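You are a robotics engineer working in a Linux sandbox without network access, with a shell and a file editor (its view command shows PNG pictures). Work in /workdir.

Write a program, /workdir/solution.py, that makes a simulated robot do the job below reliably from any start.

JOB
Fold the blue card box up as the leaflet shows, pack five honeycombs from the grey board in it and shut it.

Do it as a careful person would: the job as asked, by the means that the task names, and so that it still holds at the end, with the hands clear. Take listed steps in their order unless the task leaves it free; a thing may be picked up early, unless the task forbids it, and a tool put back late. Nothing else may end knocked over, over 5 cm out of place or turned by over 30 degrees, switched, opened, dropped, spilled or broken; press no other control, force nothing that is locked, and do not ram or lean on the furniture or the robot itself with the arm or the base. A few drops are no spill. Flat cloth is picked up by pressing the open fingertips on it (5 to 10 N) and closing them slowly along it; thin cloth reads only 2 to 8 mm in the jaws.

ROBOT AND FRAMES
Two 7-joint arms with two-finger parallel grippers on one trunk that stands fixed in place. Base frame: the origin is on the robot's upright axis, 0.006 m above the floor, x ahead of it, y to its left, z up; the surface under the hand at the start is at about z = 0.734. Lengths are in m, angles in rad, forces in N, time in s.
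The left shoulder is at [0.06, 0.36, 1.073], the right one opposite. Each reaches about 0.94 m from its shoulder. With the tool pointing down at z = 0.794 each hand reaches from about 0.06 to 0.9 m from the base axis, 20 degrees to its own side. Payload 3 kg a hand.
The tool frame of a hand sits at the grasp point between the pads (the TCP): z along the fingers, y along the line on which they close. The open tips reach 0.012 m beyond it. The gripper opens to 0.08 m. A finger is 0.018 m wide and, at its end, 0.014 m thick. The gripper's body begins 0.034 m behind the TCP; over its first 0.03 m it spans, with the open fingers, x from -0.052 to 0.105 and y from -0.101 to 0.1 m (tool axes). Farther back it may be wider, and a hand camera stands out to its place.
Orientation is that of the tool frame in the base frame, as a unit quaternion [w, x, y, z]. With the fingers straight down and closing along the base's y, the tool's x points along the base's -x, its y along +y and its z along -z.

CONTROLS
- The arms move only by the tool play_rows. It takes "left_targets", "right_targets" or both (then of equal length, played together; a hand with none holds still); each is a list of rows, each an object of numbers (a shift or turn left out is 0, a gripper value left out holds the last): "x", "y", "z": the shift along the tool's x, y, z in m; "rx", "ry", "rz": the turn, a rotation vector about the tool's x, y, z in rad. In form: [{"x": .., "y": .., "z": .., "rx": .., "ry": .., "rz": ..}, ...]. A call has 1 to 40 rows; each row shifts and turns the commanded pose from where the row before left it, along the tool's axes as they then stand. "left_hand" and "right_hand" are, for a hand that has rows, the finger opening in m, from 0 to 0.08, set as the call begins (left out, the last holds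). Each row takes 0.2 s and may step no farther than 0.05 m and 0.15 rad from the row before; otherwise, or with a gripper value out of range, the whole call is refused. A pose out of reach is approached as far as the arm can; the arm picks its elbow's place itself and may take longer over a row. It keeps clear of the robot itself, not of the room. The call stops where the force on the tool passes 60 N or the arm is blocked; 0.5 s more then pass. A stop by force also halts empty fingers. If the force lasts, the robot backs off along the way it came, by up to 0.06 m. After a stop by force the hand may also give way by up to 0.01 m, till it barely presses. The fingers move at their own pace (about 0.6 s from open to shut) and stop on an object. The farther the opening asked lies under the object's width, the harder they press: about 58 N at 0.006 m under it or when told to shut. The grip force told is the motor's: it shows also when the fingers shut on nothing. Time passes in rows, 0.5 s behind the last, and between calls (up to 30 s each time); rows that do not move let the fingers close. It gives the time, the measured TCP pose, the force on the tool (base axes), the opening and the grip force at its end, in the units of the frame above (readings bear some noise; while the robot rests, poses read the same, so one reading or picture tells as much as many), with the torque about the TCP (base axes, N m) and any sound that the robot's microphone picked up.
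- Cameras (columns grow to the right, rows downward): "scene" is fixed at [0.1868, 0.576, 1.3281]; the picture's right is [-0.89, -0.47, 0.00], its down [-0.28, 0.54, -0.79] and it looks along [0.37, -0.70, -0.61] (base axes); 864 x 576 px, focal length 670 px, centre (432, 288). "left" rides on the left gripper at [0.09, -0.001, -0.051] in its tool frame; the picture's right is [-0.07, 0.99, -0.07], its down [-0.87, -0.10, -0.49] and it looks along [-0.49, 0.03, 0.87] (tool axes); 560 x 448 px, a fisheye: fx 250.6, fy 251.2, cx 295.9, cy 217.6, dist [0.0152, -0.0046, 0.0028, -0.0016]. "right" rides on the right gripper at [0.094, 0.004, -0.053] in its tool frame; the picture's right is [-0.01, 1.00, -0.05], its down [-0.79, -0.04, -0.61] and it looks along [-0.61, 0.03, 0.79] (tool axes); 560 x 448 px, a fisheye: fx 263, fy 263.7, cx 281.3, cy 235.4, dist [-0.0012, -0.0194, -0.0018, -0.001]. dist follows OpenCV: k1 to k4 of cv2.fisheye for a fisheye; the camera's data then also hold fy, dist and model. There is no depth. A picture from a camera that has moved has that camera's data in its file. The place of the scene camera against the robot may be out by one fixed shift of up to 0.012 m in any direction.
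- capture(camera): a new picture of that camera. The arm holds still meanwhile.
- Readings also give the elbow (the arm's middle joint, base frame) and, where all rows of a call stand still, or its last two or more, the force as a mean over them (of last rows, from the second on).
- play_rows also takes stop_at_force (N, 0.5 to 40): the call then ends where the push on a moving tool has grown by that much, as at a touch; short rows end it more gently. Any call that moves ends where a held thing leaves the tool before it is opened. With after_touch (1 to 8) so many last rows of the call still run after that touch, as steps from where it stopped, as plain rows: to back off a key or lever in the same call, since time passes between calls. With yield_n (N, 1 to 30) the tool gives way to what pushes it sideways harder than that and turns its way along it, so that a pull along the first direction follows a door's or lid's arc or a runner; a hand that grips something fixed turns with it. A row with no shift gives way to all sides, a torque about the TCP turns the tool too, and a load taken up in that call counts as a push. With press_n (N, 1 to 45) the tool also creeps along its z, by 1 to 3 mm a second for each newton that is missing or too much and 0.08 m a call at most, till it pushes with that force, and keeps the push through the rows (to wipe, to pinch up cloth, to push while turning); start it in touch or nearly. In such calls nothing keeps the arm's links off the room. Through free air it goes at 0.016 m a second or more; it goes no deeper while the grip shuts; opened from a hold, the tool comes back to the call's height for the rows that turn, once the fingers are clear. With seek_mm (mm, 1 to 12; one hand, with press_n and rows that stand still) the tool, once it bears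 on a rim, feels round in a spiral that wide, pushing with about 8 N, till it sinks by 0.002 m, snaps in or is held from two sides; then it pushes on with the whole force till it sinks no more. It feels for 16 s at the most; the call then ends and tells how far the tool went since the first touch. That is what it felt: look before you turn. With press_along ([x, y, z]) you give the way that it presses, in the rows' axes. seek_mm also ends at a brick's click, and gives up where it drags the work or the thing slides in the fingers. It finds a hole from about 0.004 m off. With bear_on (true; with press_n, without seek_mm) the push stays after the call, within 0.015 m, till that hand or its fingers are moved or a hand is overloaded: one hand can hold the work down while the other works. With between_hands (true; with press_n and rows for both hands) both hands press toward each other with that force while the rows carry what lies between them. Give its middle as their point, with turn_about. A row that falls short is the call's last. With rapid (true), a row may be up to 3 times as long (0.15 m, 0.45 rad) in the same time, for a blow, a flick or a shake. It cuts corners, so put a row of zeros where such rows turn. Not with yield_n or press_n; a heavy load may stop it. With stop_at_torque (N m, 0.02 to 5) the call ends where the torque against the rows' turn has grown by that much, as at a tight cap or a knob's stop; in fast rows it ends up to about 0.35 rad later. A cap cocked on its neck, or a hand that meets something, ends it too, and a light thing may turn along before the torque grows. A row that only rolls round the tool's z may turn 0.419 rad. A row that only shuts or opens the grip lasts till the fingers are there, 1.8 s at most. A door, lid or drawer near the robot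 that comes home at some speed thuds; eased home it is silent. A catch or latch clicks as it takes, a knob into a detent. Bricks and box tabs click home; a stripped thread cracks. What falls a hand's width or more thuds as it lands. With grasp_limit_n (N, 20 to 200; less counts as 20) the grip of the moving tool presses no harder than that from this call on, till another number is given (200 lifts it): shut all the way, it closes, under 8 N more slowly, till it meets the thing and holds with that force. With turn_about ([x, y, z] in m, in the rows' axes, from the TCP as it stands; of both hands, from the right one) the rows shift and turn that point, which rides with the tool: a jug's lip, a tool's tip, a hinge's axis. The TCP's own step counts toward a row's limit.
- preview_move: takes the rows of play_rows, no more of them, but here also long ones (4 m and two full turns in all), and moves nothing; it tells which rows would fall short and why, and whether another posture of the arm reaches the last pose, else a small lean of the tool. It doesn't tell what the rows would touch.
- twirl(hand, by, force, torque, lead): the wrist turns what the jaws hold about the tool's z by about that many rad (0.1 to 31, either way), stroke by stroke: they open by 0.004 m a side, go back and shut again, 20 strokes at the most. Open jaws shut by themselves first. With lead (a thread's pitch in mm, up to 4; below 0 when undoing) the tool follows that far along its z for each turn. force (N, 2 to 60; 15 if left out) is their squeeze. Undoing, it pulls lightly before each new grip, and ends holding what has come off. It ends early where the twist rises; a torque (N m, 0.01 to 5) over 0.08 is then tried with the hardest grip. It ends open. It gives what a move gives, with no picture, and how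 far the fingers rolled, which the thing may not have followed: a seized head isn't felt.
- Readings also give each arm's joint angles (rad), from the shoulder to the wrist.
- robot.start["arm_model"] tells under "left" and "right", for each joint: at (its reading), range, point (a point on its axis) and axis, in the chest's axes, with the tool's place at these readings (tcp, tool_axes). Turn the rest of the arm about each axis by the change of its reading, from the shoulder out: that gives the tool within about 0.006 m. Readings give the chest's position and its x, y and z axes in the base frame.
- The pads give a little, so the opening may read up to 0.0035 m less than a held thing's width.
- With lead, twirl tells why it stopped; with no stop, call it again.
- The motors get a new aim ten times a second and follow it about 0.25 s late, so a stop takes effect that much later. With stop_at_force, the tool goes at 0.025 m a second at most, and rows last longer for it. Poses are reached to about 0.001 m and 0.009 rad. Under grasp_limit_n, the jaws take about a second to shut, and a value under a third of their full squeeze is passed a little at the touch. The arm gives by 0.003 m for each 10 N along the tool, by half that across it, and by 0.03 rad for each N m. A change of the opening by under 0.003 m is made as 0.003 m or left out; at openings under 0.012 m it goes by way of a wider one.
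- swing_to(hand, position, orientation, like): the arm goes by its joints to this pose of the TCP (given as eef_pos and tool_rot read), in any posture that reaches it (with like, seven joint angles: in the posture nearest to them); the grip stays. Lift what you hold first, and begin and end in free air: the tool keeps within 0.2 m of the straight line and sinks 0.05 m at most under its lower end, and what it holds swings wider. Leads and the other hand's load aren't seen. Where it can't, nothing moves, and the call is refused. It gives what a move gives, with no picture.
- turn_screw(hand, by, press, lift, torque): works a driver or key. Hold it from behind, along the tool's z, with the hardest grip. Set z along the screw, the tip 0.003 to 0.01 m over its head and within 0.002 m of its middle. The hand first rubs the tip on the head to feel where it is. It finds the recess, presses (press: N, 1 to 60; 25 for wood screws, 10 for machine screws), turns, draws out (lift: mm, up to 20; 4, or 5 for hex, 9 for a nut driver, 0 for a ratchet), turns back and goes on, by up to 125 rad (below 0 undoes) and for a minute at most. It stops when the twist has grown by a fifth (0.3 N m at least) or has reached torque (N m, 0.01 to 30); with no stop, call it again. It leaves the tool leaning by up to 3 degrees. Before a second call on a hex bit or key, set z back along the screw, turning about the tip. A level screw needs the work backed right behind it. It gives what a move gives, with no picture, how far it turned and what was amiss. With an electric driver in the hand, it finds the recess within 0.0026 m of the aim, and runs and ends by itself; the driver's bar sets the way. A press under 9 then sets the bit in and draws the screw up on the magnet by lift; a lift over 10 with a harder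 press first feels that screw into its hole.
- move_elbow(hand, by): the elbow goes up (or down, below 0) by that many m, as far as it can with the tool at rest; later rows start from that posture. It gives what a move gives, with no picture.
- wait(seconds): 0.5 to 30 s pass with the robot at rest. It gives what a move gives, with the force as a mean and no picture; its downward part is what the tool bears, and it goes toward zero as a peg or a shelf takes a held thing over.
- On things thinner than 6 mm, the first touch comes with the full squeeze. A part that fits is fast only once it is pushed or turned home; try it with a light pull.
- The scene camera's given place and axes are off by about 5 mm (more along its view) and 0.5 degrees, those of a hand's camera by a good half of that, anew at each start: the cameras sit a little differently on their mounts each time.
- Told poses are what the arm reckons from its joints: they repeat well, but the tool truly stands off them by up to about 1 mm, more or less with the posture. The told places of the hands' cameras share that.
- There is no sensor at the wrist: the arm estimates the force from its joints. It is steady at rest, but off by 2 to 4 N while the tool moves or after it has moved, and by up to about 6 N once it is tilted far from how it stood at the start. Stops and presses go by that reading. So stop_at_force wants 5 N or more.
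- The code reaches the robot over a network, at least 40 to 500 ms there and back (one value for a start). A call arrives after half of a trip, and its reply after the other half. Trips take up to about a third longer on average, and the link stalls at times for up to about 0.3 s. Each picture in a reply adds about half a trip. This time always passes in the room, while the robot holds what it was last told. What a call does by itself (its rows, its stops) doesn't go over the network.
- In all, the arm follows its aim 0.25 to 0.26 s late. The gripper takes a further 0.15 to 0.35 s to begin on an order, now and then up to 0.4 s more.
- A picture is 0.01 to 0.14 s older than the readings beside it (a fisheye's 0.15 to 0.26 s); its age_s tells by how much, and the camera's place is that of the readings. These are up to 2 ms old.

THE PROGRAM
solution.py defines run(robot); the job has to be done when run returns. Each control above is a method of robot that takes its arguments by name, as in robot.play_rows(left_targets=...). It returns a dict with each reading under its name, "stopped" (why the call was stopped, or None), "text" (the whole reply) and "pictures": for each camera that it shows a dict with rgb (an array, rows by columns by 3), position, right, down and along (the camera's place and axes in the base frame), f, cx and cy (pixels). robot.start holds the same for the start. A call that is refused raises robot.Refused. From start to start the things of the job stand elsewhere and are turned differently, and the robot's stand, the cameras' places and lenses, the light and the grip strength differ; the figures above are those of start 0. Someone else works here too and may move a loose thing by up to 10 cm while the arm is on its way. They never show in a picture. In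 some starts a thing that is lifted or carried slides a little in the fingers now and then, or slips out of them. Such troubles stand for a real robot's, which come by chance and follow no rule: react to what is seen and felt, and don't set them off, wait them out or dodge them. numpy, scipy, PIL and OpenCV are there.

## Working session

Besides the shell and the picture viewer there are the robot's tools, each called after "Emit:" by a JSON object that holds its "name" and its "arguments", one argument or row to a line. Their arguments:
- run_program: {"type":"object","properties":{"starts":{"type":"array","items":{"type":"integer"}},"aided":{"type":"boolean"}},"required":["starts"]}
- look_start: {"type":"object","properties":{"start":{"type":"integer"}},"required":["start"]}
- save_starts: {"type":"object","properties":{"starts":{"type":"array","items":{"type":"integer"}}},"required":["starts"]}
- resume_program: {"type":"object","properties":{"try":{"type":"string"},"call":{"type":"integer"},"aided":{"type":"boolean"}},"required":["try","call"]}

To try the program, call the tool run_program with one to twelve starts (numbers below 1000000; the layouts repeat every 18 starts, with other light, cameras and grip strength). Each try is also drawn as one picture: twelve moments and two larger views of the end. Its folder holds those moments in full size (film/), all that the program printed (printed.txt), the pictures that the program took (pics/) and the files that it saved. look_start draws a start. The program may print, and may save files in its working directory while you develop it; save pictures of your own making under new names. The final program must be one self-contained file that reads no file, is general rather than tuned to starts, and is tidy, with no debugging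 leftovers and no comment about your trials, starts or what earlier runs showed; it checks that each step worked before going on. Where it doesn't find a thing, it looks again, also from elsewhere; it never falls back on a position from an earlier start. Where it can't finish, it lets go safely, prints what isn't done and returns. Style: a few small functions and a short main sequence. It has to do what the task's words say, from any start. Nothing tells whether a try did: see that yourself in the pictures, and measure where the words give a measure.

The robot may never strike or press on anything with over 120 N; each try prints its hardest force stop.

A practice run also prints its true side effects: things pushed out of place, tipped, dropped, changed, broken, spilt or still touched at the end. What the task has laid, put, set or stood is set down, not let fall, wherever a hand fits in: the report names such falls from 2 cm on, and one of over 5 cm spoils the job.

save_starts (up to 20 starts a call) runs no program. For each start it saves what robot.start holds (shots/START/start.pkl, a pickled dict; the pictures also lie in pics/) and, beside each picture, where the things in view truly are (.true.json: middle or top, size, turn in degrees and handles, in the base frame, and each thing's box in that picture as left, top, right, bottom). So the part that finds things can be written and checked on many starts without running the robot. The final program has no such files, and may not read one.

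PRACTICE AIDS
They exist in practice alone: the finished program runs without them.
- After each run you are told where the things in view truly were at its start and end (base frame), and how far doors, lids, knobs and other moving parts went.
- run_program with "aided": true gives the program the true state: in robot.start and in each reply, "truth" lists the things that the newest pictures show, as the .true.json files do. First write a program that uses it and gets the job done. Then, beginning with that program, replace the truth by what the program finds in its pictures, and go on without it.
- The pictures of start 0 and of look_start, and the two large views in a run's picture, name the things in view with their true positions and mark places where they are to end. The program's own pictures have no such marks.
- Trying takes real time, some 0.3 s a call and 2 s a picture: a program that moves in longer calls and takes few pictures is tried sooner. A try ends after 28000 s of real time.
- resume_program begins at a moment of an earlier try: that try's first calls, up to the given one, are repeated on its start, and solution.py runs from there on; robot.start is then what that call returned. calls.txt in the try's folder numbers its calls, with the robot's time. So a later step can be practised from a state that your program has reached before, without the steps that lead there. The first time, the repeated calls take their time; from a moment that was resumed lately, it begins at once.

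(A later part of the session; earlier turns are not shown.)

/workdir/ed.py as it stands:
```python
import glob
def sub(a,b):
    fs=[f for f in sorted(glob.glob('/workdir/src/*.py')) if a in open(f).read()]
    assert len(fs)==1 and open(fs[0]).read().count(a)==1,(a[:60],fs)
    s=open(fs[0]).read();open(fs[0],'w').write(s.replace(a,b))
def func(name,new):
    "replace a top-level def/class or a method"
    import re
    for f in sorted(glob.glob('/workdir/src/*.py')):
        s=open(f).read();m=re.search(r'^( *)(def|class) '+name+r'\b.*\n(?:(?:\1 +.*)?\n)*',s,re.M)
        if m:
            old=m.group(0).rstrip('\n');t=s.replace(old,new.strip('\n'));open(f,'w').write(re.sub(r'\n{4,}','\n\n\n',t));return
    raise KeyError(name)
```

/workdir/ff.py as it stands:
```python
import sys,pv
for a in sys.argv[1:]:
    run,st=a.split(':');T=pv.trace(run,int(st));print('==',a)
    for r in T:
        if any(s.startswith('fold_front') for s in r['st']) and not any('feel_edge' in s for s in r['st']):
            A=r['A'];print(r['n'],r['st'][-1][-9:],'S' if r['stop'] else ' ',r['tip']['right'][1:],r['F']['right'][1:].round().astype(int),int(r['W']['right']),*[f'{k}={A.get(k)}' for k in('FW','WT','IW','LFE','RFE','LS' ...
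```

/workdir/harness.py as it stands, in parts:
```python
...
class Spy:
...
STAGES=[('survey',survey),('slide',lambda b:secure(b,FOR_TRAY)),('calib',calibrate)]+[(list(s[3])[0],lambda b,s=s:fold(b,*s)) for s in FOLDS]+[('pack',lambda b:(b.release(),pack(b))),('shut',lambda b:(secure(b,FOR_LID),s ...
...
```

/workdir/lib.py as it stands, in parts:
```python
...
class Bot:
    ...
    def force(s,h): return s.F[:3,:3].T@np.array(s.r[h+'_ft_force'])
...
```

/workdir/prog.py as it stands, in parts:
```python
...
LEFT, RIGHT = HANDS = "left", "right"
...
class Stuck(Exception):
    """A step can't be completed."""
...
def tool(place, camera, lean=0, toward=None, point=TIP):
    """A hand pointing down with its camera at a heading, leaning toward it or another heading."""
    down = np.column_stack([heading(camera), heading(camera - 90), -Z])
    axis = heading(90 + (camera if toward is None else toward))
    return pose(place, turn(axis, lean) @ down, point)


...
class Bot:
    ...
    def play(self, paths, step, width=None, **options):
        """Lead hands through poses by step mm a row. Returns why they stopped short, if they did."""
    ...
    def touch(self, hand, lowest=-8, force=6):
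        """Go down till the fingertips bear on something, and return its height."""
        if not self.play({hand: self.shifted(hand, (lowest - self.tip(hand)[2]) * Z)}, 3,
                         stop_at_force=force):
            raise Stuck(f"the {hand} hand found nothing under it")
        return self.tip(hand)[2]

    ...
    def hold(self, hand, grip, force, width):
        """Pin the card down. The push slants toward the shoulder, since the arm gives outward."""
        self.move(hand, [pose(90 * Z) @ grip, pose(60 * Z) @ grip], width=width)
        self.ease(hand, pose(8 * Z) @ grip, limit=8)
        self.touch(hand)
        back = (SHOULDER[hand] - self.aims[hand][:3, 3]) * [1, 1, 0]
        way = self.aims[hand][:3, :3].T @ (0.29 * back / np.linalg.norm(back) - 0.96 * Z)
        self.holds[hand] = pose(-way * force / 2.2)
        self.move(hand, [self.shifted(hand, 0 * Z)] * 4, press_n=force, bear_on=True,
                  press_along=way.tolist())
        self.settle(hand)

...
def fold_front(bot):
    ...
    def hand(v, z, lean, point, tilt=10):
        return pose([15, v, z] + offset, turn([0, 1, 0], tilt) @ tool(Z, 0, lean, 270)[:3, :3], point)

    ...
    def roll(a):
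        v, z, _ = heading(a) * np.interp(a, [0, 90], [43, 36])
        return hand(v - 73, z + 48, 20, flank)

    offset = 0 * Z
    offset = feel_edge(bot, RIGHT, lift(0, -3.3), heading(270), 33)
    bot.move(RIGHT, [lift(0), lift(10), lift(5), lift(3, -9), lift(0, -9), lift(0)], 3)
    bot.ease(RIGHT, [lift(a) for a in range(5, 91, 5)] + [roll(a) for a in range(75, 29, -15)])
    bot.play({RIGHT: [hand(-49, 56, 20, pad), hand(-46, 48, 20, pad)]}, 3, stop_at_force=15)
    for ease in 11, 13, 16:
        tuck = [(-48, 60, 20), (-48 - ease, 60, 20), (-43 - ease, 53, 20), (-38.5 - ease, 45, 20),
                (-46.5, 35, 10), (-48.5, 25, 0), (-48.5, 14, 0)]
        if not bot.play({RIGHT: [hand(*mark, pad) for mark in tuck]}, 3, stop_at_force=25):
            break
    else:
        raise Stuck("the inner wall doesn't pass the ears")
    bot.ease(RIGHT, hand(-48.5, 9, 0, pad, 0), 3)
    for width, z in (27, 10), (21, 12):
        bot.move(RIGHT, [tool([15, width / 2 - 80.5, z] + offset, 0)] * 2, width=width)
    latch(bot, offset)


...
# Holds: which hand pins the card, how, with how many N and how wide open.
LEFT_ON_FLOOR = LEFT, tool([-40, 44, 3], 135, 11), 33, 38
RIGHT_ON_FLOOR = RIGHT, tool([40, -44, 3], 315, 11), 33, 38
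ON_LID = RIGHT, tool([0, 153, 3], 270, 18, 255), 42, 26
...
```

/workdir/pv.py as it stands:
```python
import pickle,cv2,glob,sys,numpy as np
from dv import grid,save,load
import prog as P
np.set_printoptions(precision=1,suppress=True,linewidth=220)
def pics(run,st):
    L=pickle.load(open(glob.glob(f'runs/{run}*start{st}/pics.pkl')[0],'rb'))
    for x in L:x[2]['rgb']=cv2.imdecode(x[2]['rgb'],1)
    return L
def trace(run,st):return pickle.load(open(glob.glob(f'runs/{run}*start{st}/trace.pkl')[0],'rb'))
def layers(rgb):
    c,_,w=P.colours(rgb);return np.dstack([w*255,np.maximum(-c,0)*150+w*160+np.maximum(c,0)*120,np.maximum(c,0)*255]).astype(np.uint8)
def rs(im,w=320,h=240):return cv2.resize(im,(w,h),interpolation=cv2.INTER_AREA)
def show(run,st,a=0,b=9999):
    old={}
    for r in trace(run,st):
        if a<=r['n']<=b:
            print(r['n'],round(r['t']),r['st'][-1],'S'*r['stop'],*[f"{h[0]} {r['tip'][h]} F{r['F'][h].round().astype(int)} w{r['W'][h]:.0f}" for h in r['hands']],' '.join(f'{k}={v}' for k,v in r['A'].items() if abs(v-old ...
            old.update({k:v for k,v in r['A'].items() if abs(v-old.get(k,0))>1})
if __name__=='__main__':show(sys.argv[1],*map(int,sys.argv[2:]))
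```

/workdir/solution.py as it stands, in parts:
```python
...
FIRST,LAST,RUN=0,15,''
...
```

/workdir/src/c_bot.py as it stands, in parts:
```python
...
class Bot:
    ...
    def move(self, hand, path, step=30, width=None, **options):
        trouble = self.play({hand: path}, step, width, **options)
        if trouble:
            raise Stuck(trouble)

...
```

```bash
cd /workdir && cat runs/050_start8/dev.txt runs/050_start13/dev.txt runs/050_start3/dev.txt | cut -c1-200; sed -n 1,60p kin.py
```

```text
0 survey call 10 t 19 err [ 1.3  1.4 -3.5] -0.2  clr 273 hand hand 7
   slide 21 to [560. 130. 745. -40.] err [-0.5  2.2 -0.5] 0.0
1 slide call 26 t 65 err [ 0.4  1.4 -0.5] -0.2  clr 178 hand hand 18
2 calib call 47 t 101 err [ 0.3  0.9 -0.7] -0.5  clr 106 hand hand 38
3 right side call 66 t 160 err [-1.3 -0.4 -0.7] -0.5 RS=86 RFE=-12 RBE=-12 clr 54 hand hand 62
4 left side call 86 t 212 err [ 2.   0.2 -0.7] -1.3 LS=88 LFE=-18 LBE=-18 RS=84 clr 53 hand hand 82
5 left back ear call 111 t 295 err [-0.2 -0.3 -0.7] 0.5 LS=86 LBE=88 RBE=90 clr 15 hand hand 101
6 left front ear call 134 t 352 err [-0.5  0.8 -0.7] -0.0 LS=81 LFE=76 RS=78 RFE=76 clr 21 hand hand 124
  ! 151 latch:656 {'stopped': 'stopped in row 9 (right hand): the held thing left the tool; the commanded pose is now the measured one'}
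  ! 157 latch:656 {'stopped': 'stopped in row 4 (right hand): the held thing left the tool; the commanded pose is now the measured one'}
  ! 161 latch:659 {'stopped': 'stopped in row 7 (right hand): the held thing left the tool; the commanded pose is now the measured one'}
7 front call 164 t 444 err [-4.  -4.6 -0.7] -3.2 LS=87 FW=56 LFE=86 WT=34 IW=85 RS=87 RFE=86 clr 11 l7 hand 164
FAILED Stuck("the inner wall's tabs aren't in their slots") ['<lambda>:910', 'fold:846', 'fold_front:646', 'latch:662']
0 survey call 10 t 18 err [-0.2  1.6 -2.9] 0.4  clr 196 hand palm 6
   slide 20 to [539.   3. 743. -98.] err [-0.2 -0.2 -0.2] 0.7
   slide 33 to [540. 130. 742. -40.] err [ 2.8 -0.2  0.1] -1.0
   secure 38 [0.1 2.3 0.1] -0.3
1 slide call 38 t 95 err [0.1 2.3 0.1] -0.3  clr 171 wrist l6 30
2 calib call 59 t 129 err [ 0.2  0.5 -0. ] -0.2  clr 101 l7 hand 39
3 right side call 78 t 186 err [-2.2 -1.  -1. ] -0.2 RBE=-10 RS=85 RFE=-10 clr 51 hand hand 74
4 left side call 98 t 234 err [ 5.8  0.5 -1. ] -2.8 LS=85 LBE=-11 LFE=-11 clr 51 hand hand 94
5 left back ear call 123 t 311 err [-0.4 -0.3 -1. ] -0.2 LBE=88 RBE=86 RS=83 clr 16 hand hand 103
6 left front ear call 146 t 365 err [-1.  -0.1 -1. ] -0.2 LS=80 LFE=74 RS=78 RFE=78 clr 21 hand hand 136
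  ! 160 fold_front:645 {'stopped': 'stopped in row 2 (right hand): the held thing left the tool; the commanded pose is now the measured one'}
  ! 162 fold_front:645 {'stopped': 'stopped in row 2 (right hand): the held thing left the tool; the commanded pose is now the measured one'}
  ! 164 latch:656 {'stopped': 'stopped in row 4 (right hand): the held thing left the tool; the commanded pose is now the measured one'}
  ! 174 latch:659 {'stopped': 'stopped in row 7 (right hand): the held thing left the tool; the commanded pose is now the measured one'}
7 front call 177 t 452 err [-3.1 -3.  -1. ] -2.3 LS=87 LFE=85 FW=56 WT=34 RS=87 RFE=85 IW=84 clr 11 l7 hand 177
FAILED Stuck("the inner wall's tabs aren't in their slots") ['<lambda>:910', 'fold:846', 'fold_front:646', 'latch:662']
0 survey call 10 t 18 err [ 0.2  2.2 -2.4] -0.3  clr 273 hand hand 7
   slide 20 to [455. 285. 737. -19.] err [-2.4 -0.  -0.6] 0.2
   slide 33 to [510. 280. 737. -45.] err [-0.  -0.  -0.5] 0.0
1 slide call 38 t 96 err [-0.2  1.6 -0.5] -0.2  clr 135 wrist bump 19
2 calib call 59 t 128 err [-1.1  1.3 -0.7] -0.3  clr 88 hand hand 50
3 right side call 78 t 185 err [-2.6  0.1 -0.7] -0.2 RS=85 RBE=-10 RFE=-10 clr 53 hand hand 74
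  ! 89 feel_edge:550 {'stopped': 'stopped in row 5 (right hand): the force on the tool passed its limit at 94 N (the readings are from after the stop); the commande'}
4 left side call 89 t 202 err [-1.4  0.2 -0.7] 0.3 RS=75 clr 200 wrist hand 81
FAILED Stuck('stopped in row 5 (right hand): the force on the tool passed its limi ['<lambda>:910', 'fold:846', 'fold_side:584', 'crease:573', 'feel_edge:550', 'move:343']
import numpy as np
from scipy.spatial.transform import Rotation as Rot
def skew(a): return np.array([[0,-a[2],a[1]],[a[2],0,-a[0]],[-a[1],a[0],0]])
class Arm:
    def __init__(s,start,h):
        s.h=h;m=start['arm_model'][h];c=np.array(start['chest position'])*1000
        s.q0=np.array(m['at']);s.lim=np.array(m['range']);s.p=np.array(m['point'])*1000+c
        s.a=np.array(m['axis']);s.a/=np.linalg.norm(s.a,axis=1)[:,None];s.K=[skew(a) for a in s.a]
        s.tcp=np.array(m['tcp'])*1000+c;s.R=Rot.from_matrix(np.array(m['tool_axes']).T).as_matrix()
    def fk(s,q):
        R=np.eye(3);t=np.zeros(3);P=[];A=[]
        for i in range(7):
            P.append(R@s.p[i]+t);A.append(R@s.a[i]);d=q[i]-s.q0[i];K=s.K[i]
            R=R@(np.eye(3)+np.sin(d)*K+(1-np.cos(d))*K@K);t=P[-1]-R@s.p[i]
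        T=np.eye(4);T[:3,:3]=R@s.R;T[:3,3]=R@s.tcp+t
        return T,np.array(P),np.array(A)
    def ik(s,T,q,n=15):
        q=np.array(q,float)
        for _ in range(n):
            F,P,A=s.fk(q);e=np.r_[(T[:3,3]-F[:3,3])/1000,.3*Rot.from_matrix(T[:3,:3]@F[:3,:3].T).as_rotvec()]
            if np.linalg.norm(e)<1e-4:break
            J=np.vstack([np.cross(A,F[:3,3]-P).T/1000,.3*A.T])
            for _ in range(2):
                d=J.T@np.linalg.solve(J@J.T+1e-4*np.eye(6),e)
                J[:,((q+d<s.lim[:,0])|(q+d>s.lim[:,1]))]=0
            q=np.clip(q+d*min(1,.3/max(abs(d).max(),1e-9)),*s.lim.T)
        return q,np.linalg.norm(e)*1000
    def balls(s,q):
        T,P,A=s.fk(q);w=P[4];y=A[5]*(-1 if s.h=='left' else 1);f=A[4]*np.sign(A[4]@(w-P[3]));t=lambda *p:(T@np.r_[p,1])[:3]
        C=[('upper',P[1],P[2],62),('elbow',P[3]-55*A[3],P[3]+55*A[3],60),('fore',w-384*f,w-215*f,58),('plate',w-190*f+55*y,w+90*y,38),('wrist',w-10*y,w+85*y,52),
           ('l6',w,t(0,0,-207),48),('l7',t(0,0,-250),t(0,0,-135),47),('bump',t(0,0,-125),t(0,62,-125),34),('hand',t(0,-74,-88),t(0,74,-88),33),('palm',t(0,-82,-55),t(0,82,-55),22),
           ('cam',t(30,0,-90),t(102,0,-62),24),('fing',t(0,-8,-25),t(0,8,-25),18),('tip',t(0,-5,1),t(0,5,1),11)]
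        B=[];N=[]
        for n,a,b,r in C:
            for k in np.linspace(0,1,int(np.linalg.norm(a-b)/(.5*r))+2):B.append(np.r_[a+(b-a)*k,r]);N.append(n)
        return np.array(B),N
def clearance(arms,qs):
    (A,na),(B,nb)=[arms[h].balls(qs[h]) for h in ('left','right')]
    D=np.linalg.norm(A[:,None,:3]-B[None,:,:3],axis=2)-A[:,None,3]-B[None,:,3]
    i,j=np.unravel_index(D.argmin(),D.shape);return round(D[i,j]),na[i],nb[j]
```

```bash
cd /workdir && cat > mk.sh <<'E'
#!/bin/bash
# ./mk.sh final | ./mk.sh FIRST LAST [RUN] [exp.py]  (dev harness)
cd /workdir; cat src/[a-f]_*.py > prog.py
if [ "$1" = final ]; then cp prog.py solution.py; else (cat prog.py; echo "FIRST,LAST,RUN=$1,$2,'$3'"; cat harness.py $4) > solution.py; fi
python -c "import solution"
E
python - <<'E'
from ed import *
sub("tool([-40, 44, 3], 135, 11), 33, 38","tool([-34, 46, 3], 135, 11), 33, 34")
sub("tool([40, -44, 3], 315, 11), 33, 38","tool([34, -46, 3], 315, 11), 33, 34")
sub("""        self.touch(hand)
        back =""","""        if self.touch(hand) > 8:
            raise Stuck(f"the {hand} hand came down on a wall")
        back =""")
sub("""    for ease in 11, 13, 16:
        tuck = [(-48, 60, 20), (-48 - ease, 60, 20), (-43 - ease, 53, 20), (-38.5 - ease, 45, 20),
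                (-46.5, 35, 10), (-48.5, 25, 0), (-48.5, 14, 0)]
        if not bot.play({RIGHT: [hand(*mark, pad) for mark in tuck]}, 3, stop_at_force=25):
""","""    for v in -52, -54, -50:
        tuck = [(-48, 60, 20), (v - 8, 60, 20), (v - 2.5, 52, 20), (v, 40, 20), (-49.5, 31, 10),
                (-48.5, 23, 0), (-48.5, 14, 0)]
        if not bot.play({RIGHT: [hand(*mark, pad) for mark in tuck]}, 2, stop_at_force=20):
""")
E
cat > e1.py <<'E'
# fine trace: split tuck calls into 4-row calls
_pr=Spy.__getattr__
def fine(s,name):
    f=_pr(s,name)
    if name!='play_rows':return f
    def call(**k):
        if k.get('stop_at_force')==20 and 'right_targets' in k:
            R=k['right_targets']
            for i in range(0,len(R),3):
                r=f(**{**k,'right_targets':R[i:i+3]})
                if r['stopped']:break
            return r
        return f(**k)
    return call
Spy.__getattr__=fine
E
./mk.sh 7 7 050 e1.py
```

```text
(no output)
```

Emit:
{"name": "resume_program", "arguments": {
  "try": "050_start8",
  "call": 134,
  "aided": true
}}

```text
start 8: the program ran to its end; ended at 554 s after 103 calls; force stops 4, the hardest at 64 N; side effects: cake box is still touched; cake box inner is still touched; picture: runs/051_start8/film.png
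truly, at the start (base frame, m): blue card box middle [0.67, 0.211, 0.746], turned -18.0 degrees; honeycomb middle [0.703, -0.108, 0.771], turned 71.0 degrees; blue card box inside top [0.671, 0.212, 0.747], turned -18.0 degrees; honeycomb middle [0.628, -0.212, 0.771], turned 5.0 degrees; honeycomb middle [0.622, -0.143, 0.771], turned -43.0 degrees; honeycomb middle [0.65, -0.095, 0.771], turned 71.0 degrees; honeycomb middle [0.562, -0.17, 0.771], turned -12.0 degrees; blue card box left side middle [0.571, 0.242, 0.746], turned to 0.0 degrees (shut 90.0, open 0.0); blue card box front wall middle [0.64, 0.116, 0.746], turned to -0.0 degrees (shut 90.0, open 0.0); blue card box left front ear middle [0.54, 0.145, 0.746], turned to -0.0 degrees (shut 90.0, open 0.0); blue card box wall top middle [0.632, 0.091, 0.746], turned to -0.0 degrees (shut 90.0, open 0.0); blue card box inner wall middle [0.624, 0.067, 0.746], turned to 0.0 degrees (shut 90.0, open 0.0); blue card box left back ear middle [0.601, 0.336, 0.746], turned to 0.0 degrees (shut 90.0, open 0.0); blue card box back wall middle [0.7, 0.305, 0.746], turned to -0.0 degrees (shut 90.0, open 0.0); blue card box right side middle [0.769, 0.179, 0.746], turned to 0.0 degrees (shut 90.0, open 0.0); blue card box right front ear middle [0.738, 0.082, 0.746], turned to -0.0 degrees (shut 90.0, open 0.0)
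truly, at the end (base frame, m): blue card box middle [0.545, 0.138, 0.746], turned -40.0 degrees; honeycomb middle [0.703, -0.108, 0.771], turned 71.0 degrees; blue card box inside top [0.546, 0.14, 0.747], turned -40.0 degrees; honeycomb middle [0.628, -0.212, 0.771], turned 5.0 degrees; honeycomb middle [0.622, -0.143, 0.771], turned -43.0 degrees; honeycomb middle [0.65, -0.095, 0.771], turned 71.0 degrees; blue card box inner wall middle [0.49, 0.072, 0.787], turned to 51.4 degrees (shut 90.0, open 0.0); blue card box left back ear middle [0.551, 0.234, 0.768], turned to 79.0 degrees (shut 90.0, open 0.0); blue card box right front ear middle [0.54, 0.049, 0.768], turned to 93.2 degrees (shut 90.0, open 0.0); blue card box front wall middle [0.485, 0.066, 0.761], turned to 41.0 degrees (shut 90.0, open 0.0); blue card box wall top middle [0.475, 0.054, 0.779], turned to 73.0 degrees (shut 90.0, open 0.0); blue card box back wall middle [0.608, 0.215, 0.746], turned to 0.0 degrees (shut 90.0, open 0.0); blue card box left side middle [0.482, 0.19, 0.769], turned to 90.7 degrees (shut 90.0, open 0.0); blue card box left front ear middle [0.459, 0.117, 0.768], turned to 93.1 degrees (shut 90.0, open 0.0); blue card box right back ear middle [0.635, 0.159, 0.768], turned to 89.9 degrees (shut 90.0, open 0.0); blue card box right side middle [0.608, 0.086, 0.769], turned to 90.7 degrees (shut 90.0, open 0.0)
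truly, parts that move: blue card box left side turns from 90 (shut) to 0 (open) degrees: 0 at the start, 0 to 148.6 on the way, 90.7 at the end; blue card box front wall turns from 90 (shut) to 0 (open) degrees: -0 at the start, -0 to 96.9 on the way, 41 at the end; blue card box left front ear turns from 90 (shut) to 0 (open) degrees: -0 at the start, -36.6 to 133.5 on the way, 93.1 at the end; blue card box wall top turns from 90 (shut) to 0 (open) degrees: -0 at the start, -0 to 96.3 on the way, 73 at the end; blue card box inner wall turns from 90 (shut) to 0 (open) degrees: 0 at the start, 0 to 94.9 on the way, 51.4 at the end; blue card box left back ear turns from 90 (shut) to 0 (open) degrees: 0 at the start, -36.5 to 150.1 on the way, 79 at the end; blue card box back wall turns from 90 (shut) to 0 (open) degrees: -0 at the start, -0 to 1.5 on the way, 0 at the end; blue card box right side turns from 90 (shut) to 0 (open) degrees: 0 at the start, 0 to 145.7 on the way, 90.7 at the end
FAILED Stuck("the inner wall d
```

```bash
cd /workdir && cut -c1-170 runs/051_start8/dev.txt; python pv.py 051 8 143 192 | cut -c1-110 | sed 's/fold_front/ff/'
```

```text
  ! 153 fold_front:640 {'stopped': 'stopped in row 3 (right hand): the force on the tool passed its limit at 64 N (the readings are from after the stop); the commande'}
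  ! 175 latch:657 {'stopped': 'stopped in row 6 (right hand): the held thing left the tool; the commanded pose is now the measured one'}
  ! 179 latch:660 {'stopped': 'stopped in row 7 (right hand): the held thing left the tool; the commanded pose is now the measured one'}
   gauge False 185 [45, 88, 92]
  ! 213 fold_front:640 {'stopped': 'stopped in row 3 (right hand): the force on the tool passed its limit at 60 N (the readings are from after the stop); the commande'}
  ! 224 fold_front:640 {'stopped': 'stopped in row 3 (right hand): the force on the tool passed its limit at 62 N (the readings are from after the stop); the commande'}
  ! 234 fold_front:640 {'stopped': 'stopped in row 3 (right hand): the force on the tool passed its limit at 60 N (the readings are from after the stop); the commande'}
7 front call 234 t 553 err [-1.9  0.7 -0.7] -0.5 LS=89 FW=37 LFE=84 WT=72 IW=50 LBE=79 RS=86 RFE=84 clr 12 l7 hand 182
FAILED Stuck("the inner wall doesn't pass the ears") ['<lambda>:911', 'fold:847', 'fold_front:643']
143 380 ff:635  r [ 13.1 -65.8  57.1] F[ 1 -7  5] w32 WT=43 IW=12 LBE=88 FW=97 RFE=125 LS=77 LFE=129 R
144 383 ff:636 S r [ 13.1 -62.7  51.5] F[ 0 -3  5] w32 WT=57 IW=9 RFE=123 LFE=124 RS=76 e
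145 384 ff:640  r [ 14.  -63.2  53.9] F[-1  0  3] w33 WT=55 FW=95 RFE=116 LFE=115 e
146 385 ff:640  r [ 14.2 -68.   54.4] F[0 2 6] w33 WT=58 FW=90 RFE=108 LFE=107 e
147 387 ff:640  r [ 14.  -71.7  53.8] F[-2  3  7] w33 WT=63 FW=85 RFE=103 LFE=102 e
148 388 ff:640  r [ 14.2 -67.5  49.4] F[-2  0 11] w33 WT=71 FW=87 RFE=107 LS=82 LFE=105 e
149 389 ff:640  r [ 14.2 -65.6  47. ] F[-1 -1 15] w33 WT=73 IW=12 FW=89 RFE=110 LS=84 LFE=108 e
150 391 ff:640  r [ 14.3 -64.1  45.3] F[ 1 -1 22] w34 WT=71 IW=14 FW=92 RFE=112 LFE=110 RS=85 e
151 392 ff:640  r [ 14.2 -63.5  45.1] F[  0 -10  30] w33 WT=68 IW=22 e
152 393 ff:640  r [ 14.5 -63.5  46.2] F[ -2 -19  43] w31 IW=24 LS=86 e
153 395 ff:640 S r [ 14.9 -60.8  47.8] F[0 0 6] w32 WT=71 RFE=94 LFE=95 RS=87 e [-0.7  2.2 -0.7] -0.2
154 396 ff:640  r [ 14.7 -61.6  51.5] F[0 1 2] w29 WT=64 IW=16 FW=90 RFE=92 LFE=93 e [-0.7  2.2 -0.7] 
155 397 ff:640  r [ 14.3 -65.8  54. ] F[-1  2  3] w29 WT=62 FW=86 RFE=89 LFE=89 e [-0.7  2.2 -0.7] -0.
156 399 ff:640  r [ 14.4 -72.   54.2] F[0 1 4] w29 WT=66 FW=79 e [-0.7  2.2 -0.7] -0.2
157 400 ff:640  r [ 14.5 -75.4  53.1] F[-1  0  6] w29 WT=71 FW=74 e [-0.7  2.2 -0.7] -0.2
158 401 ff:640  r [ 14.7 -72.2  48.2] F[ 0 -1  6] w30 WT=78 IW=18 FW=77 e [-0.7  2.2 -0.7] -0.2
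159 403 ff:640  r [ 14.3 -69.6  44.8] F[ 0  1 10] w30 WT=80 IW=21 FW=80 e [-0.7  2.2 -0.7] -0.2
160 404 ff:640  r [ 14.6 -67.6  42.4] F[ 0  2 13] w30 WT=78 IW=27 FW=82 LS=88 LFE=92 e [-0.7  2.2 -0.7
161 405 ff:640  r [ 14.8 -66.1  37.2] F[ 1  0 14] w30 WT=71 IW=47 FW=86 LFE=95 e [-0.7  2.2 -0.7] -0.2
162 407 ff:640  r [ 15.2 -65.2  29.7] F[1 1 7] w30 WT=84 IW=49 LFE=89 e [-0.7  2.2 -0.7] -0.2
163 408 ff:640  r [ 15.9 -63.2  24.9] F[1 2 6] w30 IW=56 RS=89 e [-0.7  2.2 -0.7] -0.2
164 409 ff:640  r [ 15.7 -63.   19.5] F[0 3 6] w29 IW=63 FW=88 e [-0.7  2.2 -0.7] -0.2
165 411 ff:640  r [ 15.2 -63.3  13.8] F[0 2 6] w29 IW=68 e [-0.7  2.2 -0.7] -0.2
166 412 ff:644  r [ 18.2 -63.    9.5] F[6 1 7] w30 IW=70 e [-1.4  1.6 -0.7] -0.2
167 414 ff:646  r [ 18.5 -65.1   9.2] F[5 4 6] w27 IW=73 e [-2.2  0.9 -0.7] -0.2
168 415 ff:646  r [ 16.4 -69.1  10. ] F[ 3 -1  2] w20 IW=84 FW=90 WT=81 e [-3.   0.3 -0.7] -1.2
169 419 latch:657  r [ 14.1 -84.   17.1] F[-2  7  0] w20 FW=88 LBE=79 e [ -6.8 -10.7  -0.7] -5.2
170 424 latch:657  r [ 15.2 -82.5   8.3] F[ 1  9 12] w21  e [ -6.8 -10.7  -0.7] -5.2
171 427 latch:657  r [ 15.5 -71.3   5.5] F[ 1 -2  3] w21 IW=90 WT=75 e [-9.6 -2.6 -0.7] -1.2
172 431 latch:657  r [ 15.5 -86.8  16.5] F[-1  5  1] w21 IW=95 e [-11.8 -11.   -0.7] -4.2
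173 437 latch:657  r [ 15.1 -85.1   3.2] F[1 6 6] w22  e [-11.8 -11.   -0.7] -4.2
174 440 latch:657  r [ 17.6 -72.5   4.4] F[ 3 -7  1] w22 RFE=91 IW=89 FW=90 e [-10.5  -4.7  -0.7] -2.2
175 442 latch:657 S r [ 16.2 -76.4   9.7] F[ 0  1 -1] w21 FW=88 e [-10.6  -6.1  -0.7] -2.2
176 445 latch:657  r [ 15.3 -89.5  18.4] F[ 0  2 -1] w21 RFE=89 e [-13.2 -18.6   0.3] -4.2
177 452 latch:657  r [ 14.5 -89.4   2.7] F[ 1 -3 11] w21 IW=87 WT=79 e [-13.2 -18.6  -0.7] -4.2
178 455 latch:657  r [ 15.3 -71.5   7.1] F[ 3 -4 -1] w22 WT=77 BW=2 e [-14.   -3.7   1.3] -1.2
179 457 latch:660 S r [ 15.  -70.7  63.7] F[0 0 0] w21 IW=53 BW=0 WT=49 RFE=85 FW=54 LFE=86 e [-13.2  -3.   -0
180 458 latch:660  r [ 14.7 -70.4  64.9] F[-1  2 -1] w21  e [-13.2  -3.   -0.7] -0.2
181 460 latch:661  r [ 14.6 -64.   64.9] F[ 1 -1  0] w0 RS=86 e [-13.2  -3.   -0.7] -0.2
182 462 touch:354 S r [ 14.7 -61.7  49.3] F[-1  3  6] w0 IW=71 RFE=87 WT=51 FW=52 LS=90 RS=90 e [-13.2  -3.   
183 466 withdraw:395  r [ 108.5 -131.7  188.9] F[-1  0 -1] w0 LS=88 RS=86 IW=52 e [-13.2  -3.   -0.7] -0.2
188 471 release:384  l [-24.7  52.9  19. ] F[-2  0  0] w38  e [-2.8  0.1 -0.7] -0.8
189 473 withdraw:395  l [-139.2  170.2  189.9] F[0 0 0] w38 RFE=84 WT=49 e [-2.8  0.1 -0.7] -0.8
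190 474 withdraw:395  r [ 107.2 -133.3  188.8] F[1 1 2] w0  e [-2.8  0.1 -0.7] -0.8
191 476 hold:370  l [-33.2  45.7  62.8] F[-2  1  2] w34  e [-2.8  0.1 -0.7] -0.8
192 479 hold:371  l [-33.6  46.6  11.3] F[-1  0  1] w34  e [-2.8  0.1 -0.7] -0.8
```

```bash
cd /workdir && python pv.py 051 8 201 226 | cut -c1-100 | sed 's/fold_front/ff/; s/ e \[.*//'
```

```text
201 499 ff:634  r [  14.6 -192.6   -0.2] F[-1 -1  1] w33 LBE=79 LS=88 WT=49 RBE=90 FW=52 IW=
202 507 ff:635  r [ 12.4 -81.   72.6] F[ 1 -1  2] w33 
203 510 ff:635  r [ 12.3 -60.2  58.8] F[ 0 -2  6] w33 IW=57 WT=58 FW=55
204 511 ff:636 S r [ 12.4 -58.7  57.2] F[-1 -2  7] w33 WT=63 RFE=87
205 513 ff:640  r [ 12.8 -60.7  55.9] F[-3  0 12] w33 FW=53
206 514 ff:640  r [ 13.  -67.9  53.9] F[-2 -2  7] w33 FW=44
207 515 ff:640  r [ 13.2 -70.9  52.4] F[-1 -1  9] w33 RFE=85 FW=40
208 517 ff:640  r [ 13.3 -69.4  51.5] F[-1 -8 20] w33 WT=68 RFE=87 LS=91
209 518 ff:640  r [ 13.3 -69.   51. ] F[ -2 -13  30] w34 IW=49 WT=75 RFE=89 LFE=89
210 519 ff:640  r [ 13.  -67.8  50.8] F[ -1 -19  41] w34 IW=41 WT=83 RFE=94 LFE=94
211 521 ff:640  r [ 13.1 -67.   49.9] F[  0 -24  49] w35 IW=35 WT=88 RFE=101 LFE=101
212 522 ff:640  r [ 12.6 -64.6  47.3] F[ -3 -26  50] w36 RFE=110 LFE=110
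213 524 ff:640 S r [ 12.8 -62.1  46.2] F[-3 -1  6] w47 IW=57 RFE=87 WT=67 LFE=87
214 525 ff:640  r [ 13.3 -60.2  53. ] F[-3 -5 10] w36 RFE=103 FW=51 LFE=102
215 526 ff:640  r [ 13.7 -61.8  55.1] F[-1 -1  9] w36 IW=55 RFE=89 LFE=88
216 528 ff:640  r [ 13.7 -66.9  53.8] F[1 1 6] w36 RFE=86 FW=43 LFE=86
217 529 ff:640  r [ 13.9 -71.6  52.6] F[-1  3  3] w36 IW=57 RFE=84 FW=37 LS=88 LFE=84
218 530 ff:640  r [ 14.2 -69.7  51.5] F[-1 -5 13] w36 RFE=86 LS=90 LFE=86
219 532 ff:640  r [ 14.  -69.   50.8] F[  0 -11  24] w37 IW=50 WT=75 RFE=88 LFE=88
220 533 ff:640  r [ 14.  -68.5  50.4] F[  1 -17  33] w37 IW=42 RFE=90 WT=83 LFE=90
221 534 ff:640  r [ 14.1 -68.2  49.7] F[  1 -19  44] w37 IW=32 RFE=94 WT=92 LFE=94
222 536 ff:640  r [ 13.8 -66.2  47.5] F[  0 -24  47] w38 RFE=99 LFE=99 e
223 537 ff:640  r [ 13.4 -63.8  45.1] F[ -3 -26  52] w39 RFE=115 FW=39 LFE=115
224 539 ff:640 S r [ 14.1 -61.1  44.4] F[-1 -1 10] w51 IW=53 RFE=86 WT=70 LFE=86
225 540 ff:640  r [ 14.4 -61.5  50.2] F[ 0 -5  9] w41 RFE=104 FW=45 LFE=104
226 542 ff:640  r [ 15.1 -61.2  54.9] F[ 1 -4  9] w41 RFE=95 FW=47 LFE=95
```

```bash
cd /workdir && python - <<'E'
from ed import *
sub("""    bot.play({RIGHT: [hand(-49, 56, 20, pad), hand(-46, 48, 20, pad)]}, 3, stop_at_force=15)
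    for v in -52, -54, -50:
        tuck = [(-48, 60, 20), (v - 8, 60, 20), (v - 2.5, 52, 20), (v, 40, 20), (-49.5, 31, 10),
                (-48.5, 23, 0), (-48.5, 14, 0)]
        if not bot.play({RIGHT: [hand(*mark, pad) for mark in tuck]}, 2, stop_at_force=20):
            break
""","""    for v, force in (-46, 10), (-51, 12), (-51, 14), (-51, 16), (-51, 20), (-52, 25), (-53, 30):
        tuck = [(v - 3, 55, 20), (v, 42, 20), (-49, 31, 10), (-48.5, 23, 0), (-48.5, 14, 0)]
        if not bot.play({RIGHT: [hand(*mark, pad) for mark in tuck]}, 2, stop_at_force=force):
            break
        bot.move(RIGHT, [hand(-51, 62, 20, pad), hand(-63, 68, 20, pad)], 4)
""")
E
./mk.sh 7 15 050
```

```text
(no output)
```

Emit:
{"name": "resume_program", "arguments": {
  "try": "050_start8",
  "call": 134,
  "aided": true
}}

```text
start 8: the program ran to its end; ended at 455 s after 37 calls; force stops 0; side effects: cake box is still touched; cake box inner is still touched; cake box left side is still touched; picture: runs/052_start8/film.png
truly, at the start (base frame, m): blue card box middle [0.67, 0.211, 0.746], turned -18.0 degrees; honeycomb middle [0.703, -0.108, 0.771], turned 71.0 degrees; blue card box inside top [0.671, 0.212, 0.747], turned -18.0 degrees; honeycomb middle [0.628, -0.212, 0.771], turned 5.0 degrees; honeycomb middle [0.622, -0.143, 0.771], turned -43.0 degrees; honeycomb middle [0.65, -0.095, 0.771], turned 71.0 degrees; honeycomb middle [0.562, -0.17, 0.771], turned -12.0 degrees; blue card box left side middle [0.571, 0.242, 0.746], turned to 0.0 degrees (shut 90.0, open 0.0); blue card box front wall middle [0.64, 0.116, 0.746], turned to -0.0 degrees (shut 90.0, open 0.0); blue card box left front ear middle [0.54, 0.145, 0.746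], turned to -0.0 degrees (shut 90.0, open 0.0); blue card box wall top middle [0.632, 0.091, 0.746], turned to -0.0 degrees (shut 90.0, open 0.0); blue card box inner wall middle [0.624, 0.067, 0.746], turned to 0.0 degrees (shut 90.0, open 0.0); blue card box left back ear middle [0.601, 0.336, 0.746], turned to 0.0 degrees (shut 90.0, open 0.0); blue card box back wall middle [0.7, 0.305, 0.746], turned to -0.0 degrees (shut 90.0, open 0.0); blue card box right side middle [0.769, 0.179, 0.746], turned to 0.0 degrees (shut 90.0, open 0.0); blue card box right front ear middle [0.738, 0.082, 0.746], turned to -0.0 degrees (shut 90.0, open 0.0)
truly, at the end (base frame, m): blue card box middle [0.551, 0.13, 0.746], turned -43.0 degrees; honeycomb middle [0.703, -0.108, 0.771], turned 71.0 degrees; blue card box inside top [0.553, 0.131, 0.747], turned -43.0 degrees; honeycomb middle [0.628, -0.212, 0.771], turned 5.0 degrees; honeycomb middle [0.622, -0.143, 0.771], turned -43.0 degrees; honeycomb middle [0.65, -0.095, 0.771], turned 71.0 degrees; honeycomb middle [0.562, -0.17, 0.771], turned -12.0 degrees; blue card box left back ear middle [0.56, 0.224, 0.769], turned to 87.2 degrees (shut 90.0, open 0.0); blue card box inner wall middle [0.497, 0.072, 0.792], turned to 86.2 degrees (shut 90.0, open 0.0); blue card box right front ear middle [0.54, 0.038, 0.77], turned to 86.1 degrees (shut 90.0, open 0.0); blue card box wall top middle [0.482, 0.056, 0.787], turned to 33.3 degrees (shut 90.0, open 0.0); blue card box front wall middle [0.491, 0.065, 0.765], turned to 56.3 degrees (shut 90.0, open 0.0); blue card box left side middle [0.491, 0.186, 0.769], turned to 87.6 degrees (shut 90.0, open 0.0); blue card box back wall middle [0.619, 0.203, 0.746], turned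 to 0.0 degrees (shut 90.0, open 0.0); blue card box right side middle [0.612, 0.074, 0.769], turned to 87.6 degrees (shut 90.0, open 0.0); blue card box right back ear middle [0.643, 0.145, 0.769], turned to 90.3 degrees (shut 90.0, open 0.0)
truly, parts that move: blue card box left side turns from 90 (shut) to 0 (open) degrees: 0 at the start, 0 to 87.8 on the way, 87.6 at the end; blue card box front wall turns from 90 (shut) to 0 (open) degrees: -0 at the start, -0 to 97 on the way, 56.3 at the end; blue card box left front ear turns from 90 (shut) to 0 (open) degrees: -0 at the start, -0 to 129.1 on the way, 86.2 at the end; blue card box wall top turns from 90 (shut) to 0 (open) degrees: -0 at the start, -0 to 66.6 on the way, 33.3 at the end; blue card box inner wall turns from 90 (shut) to 0 (open) degrees: 0 at the start, 0 to 122.2 on the way, 86.2 at the end; blue card box left back ear turns from 90 (shut) to 0 (open) degrees: 0 at the start, 0 to 87.8 on the way, 87.2 at the end; blue card box back wall turns from 90 (shut) to 0 (open) degrees: -0 at the start, -0 to 0.2 on the way, 0 at the end; blue card box right side turns from 90 (shut) to 0 (open) degrees: 0 at the start, 0 to 88 on the way, 87.6 at the end
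FAILED Stuck("the inner wall's
```

```bash
cd /workdir && cut -c1-170 runs/052_start8/dev.txt; python ff.py 052:8
```

```text
  ! 154 latch:656 {'stopped': 'stopped in row 6 (right hand): the held thing left the tool; the commanded pose is now the measured one'}
  ! 161 latch:656 {'stopped': 'stopped in row 5 (right hand): the held thing left the tool; the commanded pose is now the measured one'}
  ! 165 latch:659 {'stopped': 'stopped in row 7 (right hand): the held thing left the tool; the commanded pose is now the measured one'}
7 front call 168 t 454 err [-4.  -4.5 -0.7] -3.2 LS=88 FW=56 LFE=86 WT=33 IW=86 RS=88 RFE=86 clr 9 l7 hand 168
FAILED Stuck("the inner wall's tabs aren't in their slots") ['<lambda>:910', 'fold:846', 'fold_front:646', 'latch:662']
== 052:8
141 front:634   [-199.7   -0.3] [-11   4] 31 FW=1 WT=1 IW=1 LFE=76 RFE=76 LS=81 RS=None
142 front:635   [-85.8  71.3] [-4  2] 32 FW=94 WT=12 IW=10 LFE=109 RFE=107 LS=77 RS=None
143 front:635   [-65.7  57.5] [-7  4] 32 FW=97 WT=42 IW=12 LFE=129 RFE=125 LS=77 RS=None
144 front:638 S [-63.   52.7] [-4  4] 32 FW=96 WT=55 IW=10 LFE=123 RFE=122 LS=77 RS=76
145 front:640   [-75.8  62.1] [0 4] 32 FW=88 WT=47 IW=8 LFE=97 RFE=98 LS=77 RS=None
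146 front:638 S [-66.1  49.7] [-1  8] 32 FW=91 WT=67 IW=9 LFE=102 RFE=103 LS=84 RS=None
147 front:640   [-77.5  61.2] [2 3] 32 FW=84 WT=55 IW=7 LFE=89 RFE=89 LS=84 RS=None
148 front:638 S [-65.7  44.7] [-2  7] 32 FW=90 WT=57 IW=39 LFE=95 RFE=95 LS=84 RS=85
149 front:640   [-76.5  60.6] [1 3] 32 FW=79 WT=45 IW=29 LFE=88 RFE=88 LS=84 RS=None
150 front:638   [-61.8  12.8] [5 7] 33 FW=88 WT=51 IW=95 LFE=89 RFE=89 LS=86 RS=86
151 front:643   [-61.7   8.5] [2 5] 33 FW=88 WT=50 IW=94 LFE=89 RFE=89 LS=85 RS=86
152 front:645   [-63.7   7.9] [5 3] 28 FW=89 WT=48 IW=103 LFE=89 RFE=89 LS=86 RS=86
153 front:645   [-67.7   7.9] [ 5 -3] 22 FW=89 WT=49 IW=111 LFE=90 RFE=90 LS=86 RS=87
154 latch:656 S [-74.4   8.7] [1 4] 20 FW=90 WT=51 IW=117 LFE=90 RFE=90 LS=87 RS=87
155 latch:656   [-82.5  16.6] [10 -4] 22 FW=91 WT=55 IW=122 LFE=90 RFE=90 LS=87 RS=88
156 latch:656   [-83.    5.3] [6 5] 21 FW=91 WT=60 IW=120 LFE=90 RFE=90 LS=88 RS=88
157 latch:656   [-71.7   6.9] [-8  1] 21 FW=89 WT=52 IW=112 LFE=90 RFE=90 LS=87 RS=88
158 latch:656   [-84.   16.9] [12 -3] 22 FW=91 WT=56 IW=122 LFE=90 RFE=90 LS=88 RS=88
159 latch:656   [-84.2   4.2] [8 7] 21 FW=91 WT=60 IW=120 LFE=90 RFE=90 LS=88 RS=88
160 latch:656   [-72.6   5.9] [-11   1] 21 FW=90 WT=52 IW=111 LFE=90 RFE=90 LS=87 RS=88
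161 latch:656 S [-74.3  10.8] [3 0] 20 FW=89 WT=52 IW=113 LFE=90 RFE=90 LS=87 RS=88
162 latch:656   [-86.3  17.1] [15 -6] 22 FW=91 WT=57 IW=122 LFE=90 RFE=90 LS=88 RS=88
163 latch:656   [-86.4   4. ] [10  9] 21 FW=90 WT=60 IW=119 LFE=90 RFE=90 LS=88 RS=88
164 latch:656   [-73.9   5.3] [-12   0] 22 FW=90 WT=52 IW=110 LFE=91 RFE=90 LS=87 RS=88
165 latch:659 S [-71.5  61.2] [ 0 -2] 20 FW=54 WT=35 IW=72 LFE=85 RFE=85 LS=87 RS=None
166 latch:659   [-70.7  64.3] [-1 -1] 20 FW=53 WT=35 IW=72 LFE=85 RFE=85 LS=87 RS=None
167 latch:660   [-63.9  64.8] [-1  2] 0 FW=53 WT=35 IW=72 LFE=85 RFE=85 LS=87 RS=86
168 touch:354 S [-58.1  50. ] [0 6] 0 FW=56 WT=33 IW=86 LFE=86 RFE=86 LS=88 RS=88
```

```bash
cd /workdir && sed -n '152,154p' runs/052_start8/calls.txt | cut -c1-150; cat > e2.py <<'E'
def exp(bot):
    bot.robot.n=153
    def at(z,v=-74,lean=0): return tool([15,v,z],0,lean,270)
    for g in 20,30,45:
        bot.play({RIGHT:at(10,-72)},2,width=21)
        bot.play({RIGHT:[at(20)]*8},1.2,width=0,grasp_limit_n=g)
        for z in 15,10,5,1:
            bot.play({RIGHT:at(z)},1,stop_at_force=35)
        bot.play({RIGHT:[at(6)]*4},2,width=21)
        if 'click' in bot.heard:break
    bot.play({RIGHT:at(8,-60)},2,width=21)
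STAGES[7]=('exp',exp)
E
./mk.sh 7 7 050 e2.py
```

```text
152 404.4 s play_rows
153 406.2 s play_rows
154 408.5 s play_rows
```

Emit:
{"name": "resume_program", "arguments": {
  "try": "052_start8",
  "call": 153,
  "aided": true
}}

```text
start 8: the program ran to its end; ended at 454 s after 23 calls; force stops 1, the hardest at 62 N; side effects: cake box is still touched; cake box front is still touched; cake box inner is still touched; cake box roll is still touched; picture: runs/053_start8/film.png
truly, at the start (base frame, m): blue card box middle [0.67, 0.211, 0.746], turned -18.0 degrees; honeycomb middle [0.703, -0.108, 0.771], turned 71.0 degrees; blue card box inside top [0.671, 0.212, 0.747], turned -18.0 degrees; honeycomb middle [0.628, -0.212, 0.771], turned 5.0 degrees; honeycomb middle [0.622, -0.143, 0.771], turned -43.0 degrees; honeycomb middle [0.65, -0.095, 0.771], turned 71.0 degrees; honeycomb middle [0.562, -0.17, 0.771], turned -12.0 degrees; blue card box left side middle [0.571, 0.242, 0.746], turned to 0.0 degrees (shut 90.0, open 0.0); blue card box front wall middle [0.64, 0.116, 0.746], turned to -0.0 degrees (shut 90.0, open 0.0); blue card box left front ear middle [0.54, 0.145, 0.746], turned to -0.0 degrees (shut 90.0, open 0.0); blue card box wall top middle [0.632, 0.091, 0.746], turned to -0.0 degrees (shut 90.0, open 0.0); blue card box inner wall middle [0.624, 0.067, 0.746], turned to 0.0 degrees (shut 90.0, open 0.0); blue card box left back ear middle [0.601, 0.336, 0.746], turned to 0.0 degrees (shut 90.0, open 0.0); blue card box back wall middle [0.7, 0.305, 0.746], turned to -0.0 degrees (shut 90.0, open 0.0); blue card box right side middle [0.769, 0.179, 0.746], turned to 0.0 degrees (shut 90.0, open 0.0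); blue card box right front ear middle [0.738, 0.082, 0.746], turned to -0.0 degrees (shut 90.0, open 0.0)
truly, at the end (base frame, m): blue card box middle [0.548, 0.132, 0.746], turned -44.0 degrees; honeycomb middle [0.703, -0.108, 0.771], turned 71.0 degrees; blue card box inside top [0.55, 0.133, 0.747], turned -44.0 degrees; honeycomb middle [0.628, -0.212, 0.771], turned 5.0 degrees; honeycomb middle [0.622, -0.143, 0.771], turned -43.0 degrees; honeycomb middle [0.65, -0.095, 0.771], turned 71.0 degrees; honeycomb middle [0.562, -0.17, 0.771], turned -12.0 degrees; blue card box front wall middle [0.495, 0.076, 0.769], turned to 89.0 degrees (shut 90.0, open 0.0); blue card box inner wall middle [0.504, 0.085, 0.774], turned to 107.1 degrees (shut 90.0, open 0.0); blue card box left back ear middle [0.561, 0.228, 0.769], turned to 79.2 degrees (shut 90.0, open 0.0); blue card box wall top middle [0.497, 0.078, 0.793], turned to 55.0 degrees (shut 90.0, open 0.0); blue card box right front ear middle [0.537, 0.042, 0.77], turned to 89.5 degrees (shut 90.0, open 0.0); blue card box back wall middle [0.617, 0.204, 0.746], turned to 0.0 degrees (shut 90.0, open 0.0); blue card box left side middle [0.489, 0.189, 0.769], turned to 88.0 degrees (shut 90.0, open 0.0); blue card box right side middle [0.608, 0.075, 0.769], turned to 87.7 degrees (shut 90.0, open 0.0); blue card box right back ear middle [0.64, 0.146, 0.769], turned to 90.0 degrees (shut 90.0, open 0.0)
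truly, parts that move: blue card box left side turns from 90 (shut) to 0 (open) degrees: 0 at the start, 0 to 88.1 on the way, 88 at the end; blue card box front wall turns from 90 (shut) to 0 (open) degrees: -0 at the start, -0 to 97 on the way, 89 at the end; blue card box left front ear turns from 90 (shut) to 0 (open) degrees: -0 at the start, -0 to 129.1 on the way, 89.5 at the end; blue card box wall top turns from 90 (shut) to 0 (open) degrees: -0 at the start, -0 to 66.6 on the way, 55 at the end; blue card box inner wall turns from 90 (shut) to 0 (open) degrees: 0 at the start, 0 to 121.9 on the way, 107.1 at the end; blue card box left back ear turns from 90 (shut) to 0 (open) degrees: 0 at the start, 0 to 87.8 on the way, 79.2 at the end; blue card box back wall turns from 90 (shut) to 0 (open) degrees: -0 at the start, -0 to 2.6 on the way, 0 at the end; blue card box right side turns from 90 (shut) to 0 (open) degrees: 0 at the start, 0 to 87.9 on the way, 87.7 at the end
```

```bash
cd /workdir && cut -c1-170 runs/053_start8/dev.txt; python pv.py 053 8 | cut -c1-120
```

```text
  ! 154 exp:929 {'stopped': 'stopped in row 6 (right hand): the held thing left the tool; the commanded pose is now the measured one'}
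  ! 156 exp:930 {'stopped': 'stopped in row 6 (left hand): the force on the tool passed its limit at 62 N (the readings are from after the stop); the commanded'}
7 exp call 176 t 453 err [-1.6  7.7  2. ] -0.2 LS=88 LBE=79 LFE=90 FW=89 WT=55 RBE=90 RS=88 RFE=90 IW=107 clr 23 hand hand 154
154 408 exp:929 S r [ 22.  -61.   10.1] F[-2  2  2] w21 FW=90 IW=116 LBE=88 WT=52 RFE=90 LS=87 LFE=90 RS=88 e [2.  9.8 2
155 411 exp:929  r [ 17.6 -70.4   9.6] F[ 2 12 -1] w23 IW=122 WT=57 RBE=90 e [2.  9.8 2. ] 1.8
156 412 exp:930 S r [ 15.  -70.1  13.5] F[-2 -1  3] w9 IW=120 WT=59 LBE=82 e [-1.7  3.5  2. ] -0.2
157 414 exp:932  r [ 15.1 -73.   13.2] F[0 1 2] w9  e [-1.7  0.6  2. ] -0.2
158 416 exp:932  r [ 15.1 -72.9  13.2] F[ 1 -3 12] w9  e [-1.7  0.6  2. ] -0.2
159 418 exp:932  r [ 15.1 -72.7  12.5] F[ 1 -7 22] w9  e [-1.7  0.6  2. ] -0.2
160 420 exp:932  r [ 15.1 -72.3   9.3] F[ 2 -9 23] w9 WT=61 e [-1.7  0.6  2. ] -0.2
161 422 exp:933  r [ 15.  -72.3   6.8] F[0 1 7] w21 IW=106 e [-1.8 -2.2  2. ] -0.2
162 423 exp:929  r [ 15.2 -70.9   8.4] F[ 0 -1  2] w22 LBE=79 WT=56 e [-1.1 -2.9  2. ] -0.2
163 427 exp:930  r [ 15.2 -72.9  16.9] F[-1  3 -5] w9 IW=120 WT=59 BW=3 e [-1.  -0.1  8. ] -0.2
164 429 exp:932  r [ 15.1 -72.6  13.4] F[ 1  0 -1] w9  e [-1.7  0.6  6. ] -0.2
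165 431 exp:932  r [ 14.9 -72.8   9.2] F[0 0 3] w9 WT=61 BW=0 e [-1.7  0.6  3. ] -0.2
166 433 exp:932  r [ 15.1 -72.9   7.1] F[ 1 -3 10] w9  e [-1.7  0.6  2. ] -0.2
167 434 exp:932  r [ 15.2 -72.8   7.1] F[ 4 -9 20] w9  e [-1.7  0.6  2. ] -0.2
168 436 exp:933  r [ 15.5 -72.1   6.6] F[1 0 7] w21 IW=108 WT=63 e [-1.7  0.6  2. ] -0.2
169 438 exp:929  r [ 14.8 -70.5   8.5] F[ 0 -1  0] w22 WT=55 e [-1.8 -2.2  3. ] -0.2
170 442 exp:930  r [ 15.4 -72.9  17. ] F[ 1  1 -6] w9 IW=121 WT=59 BW=2 e [-1.  -0.1  8. ] -0.2
171 444 exp:932  r [ 15.1 -72.6  13.6] F[-1  1 -2] w9  e [-1.7  0.6  6. ] -0.2
172 446 exp:932  r [ 14.8 -72.9   9.4] F[ 2 -1  2] w9 IW=119 WT=61 BW=0 e [-1.7  0.6  4. ] -0.2
173 447 exp:932  r [ 15.2 -72.2   7.2] F[ 0 -2  8] w9  e [-1.7  0.6  2. ] -0.2
174 449 exp:932  r [ 15.2 -72.2   7.2] F[ 0 -5 16] w9  e [-1.7  0.6  2. ] -0.2
175 451 exp:933  r [ 15.9 -71.7   6.5] F[1 1 4] w21 IW=107 WT=63 e [-1.7  0.6  2. ] -0.2
176 453 exp:935  r [ 15.8 -59.6   7.4] F[  1 -10   5] w22 WT=55 e [-1.6  7.7  2. ] -0.2
```

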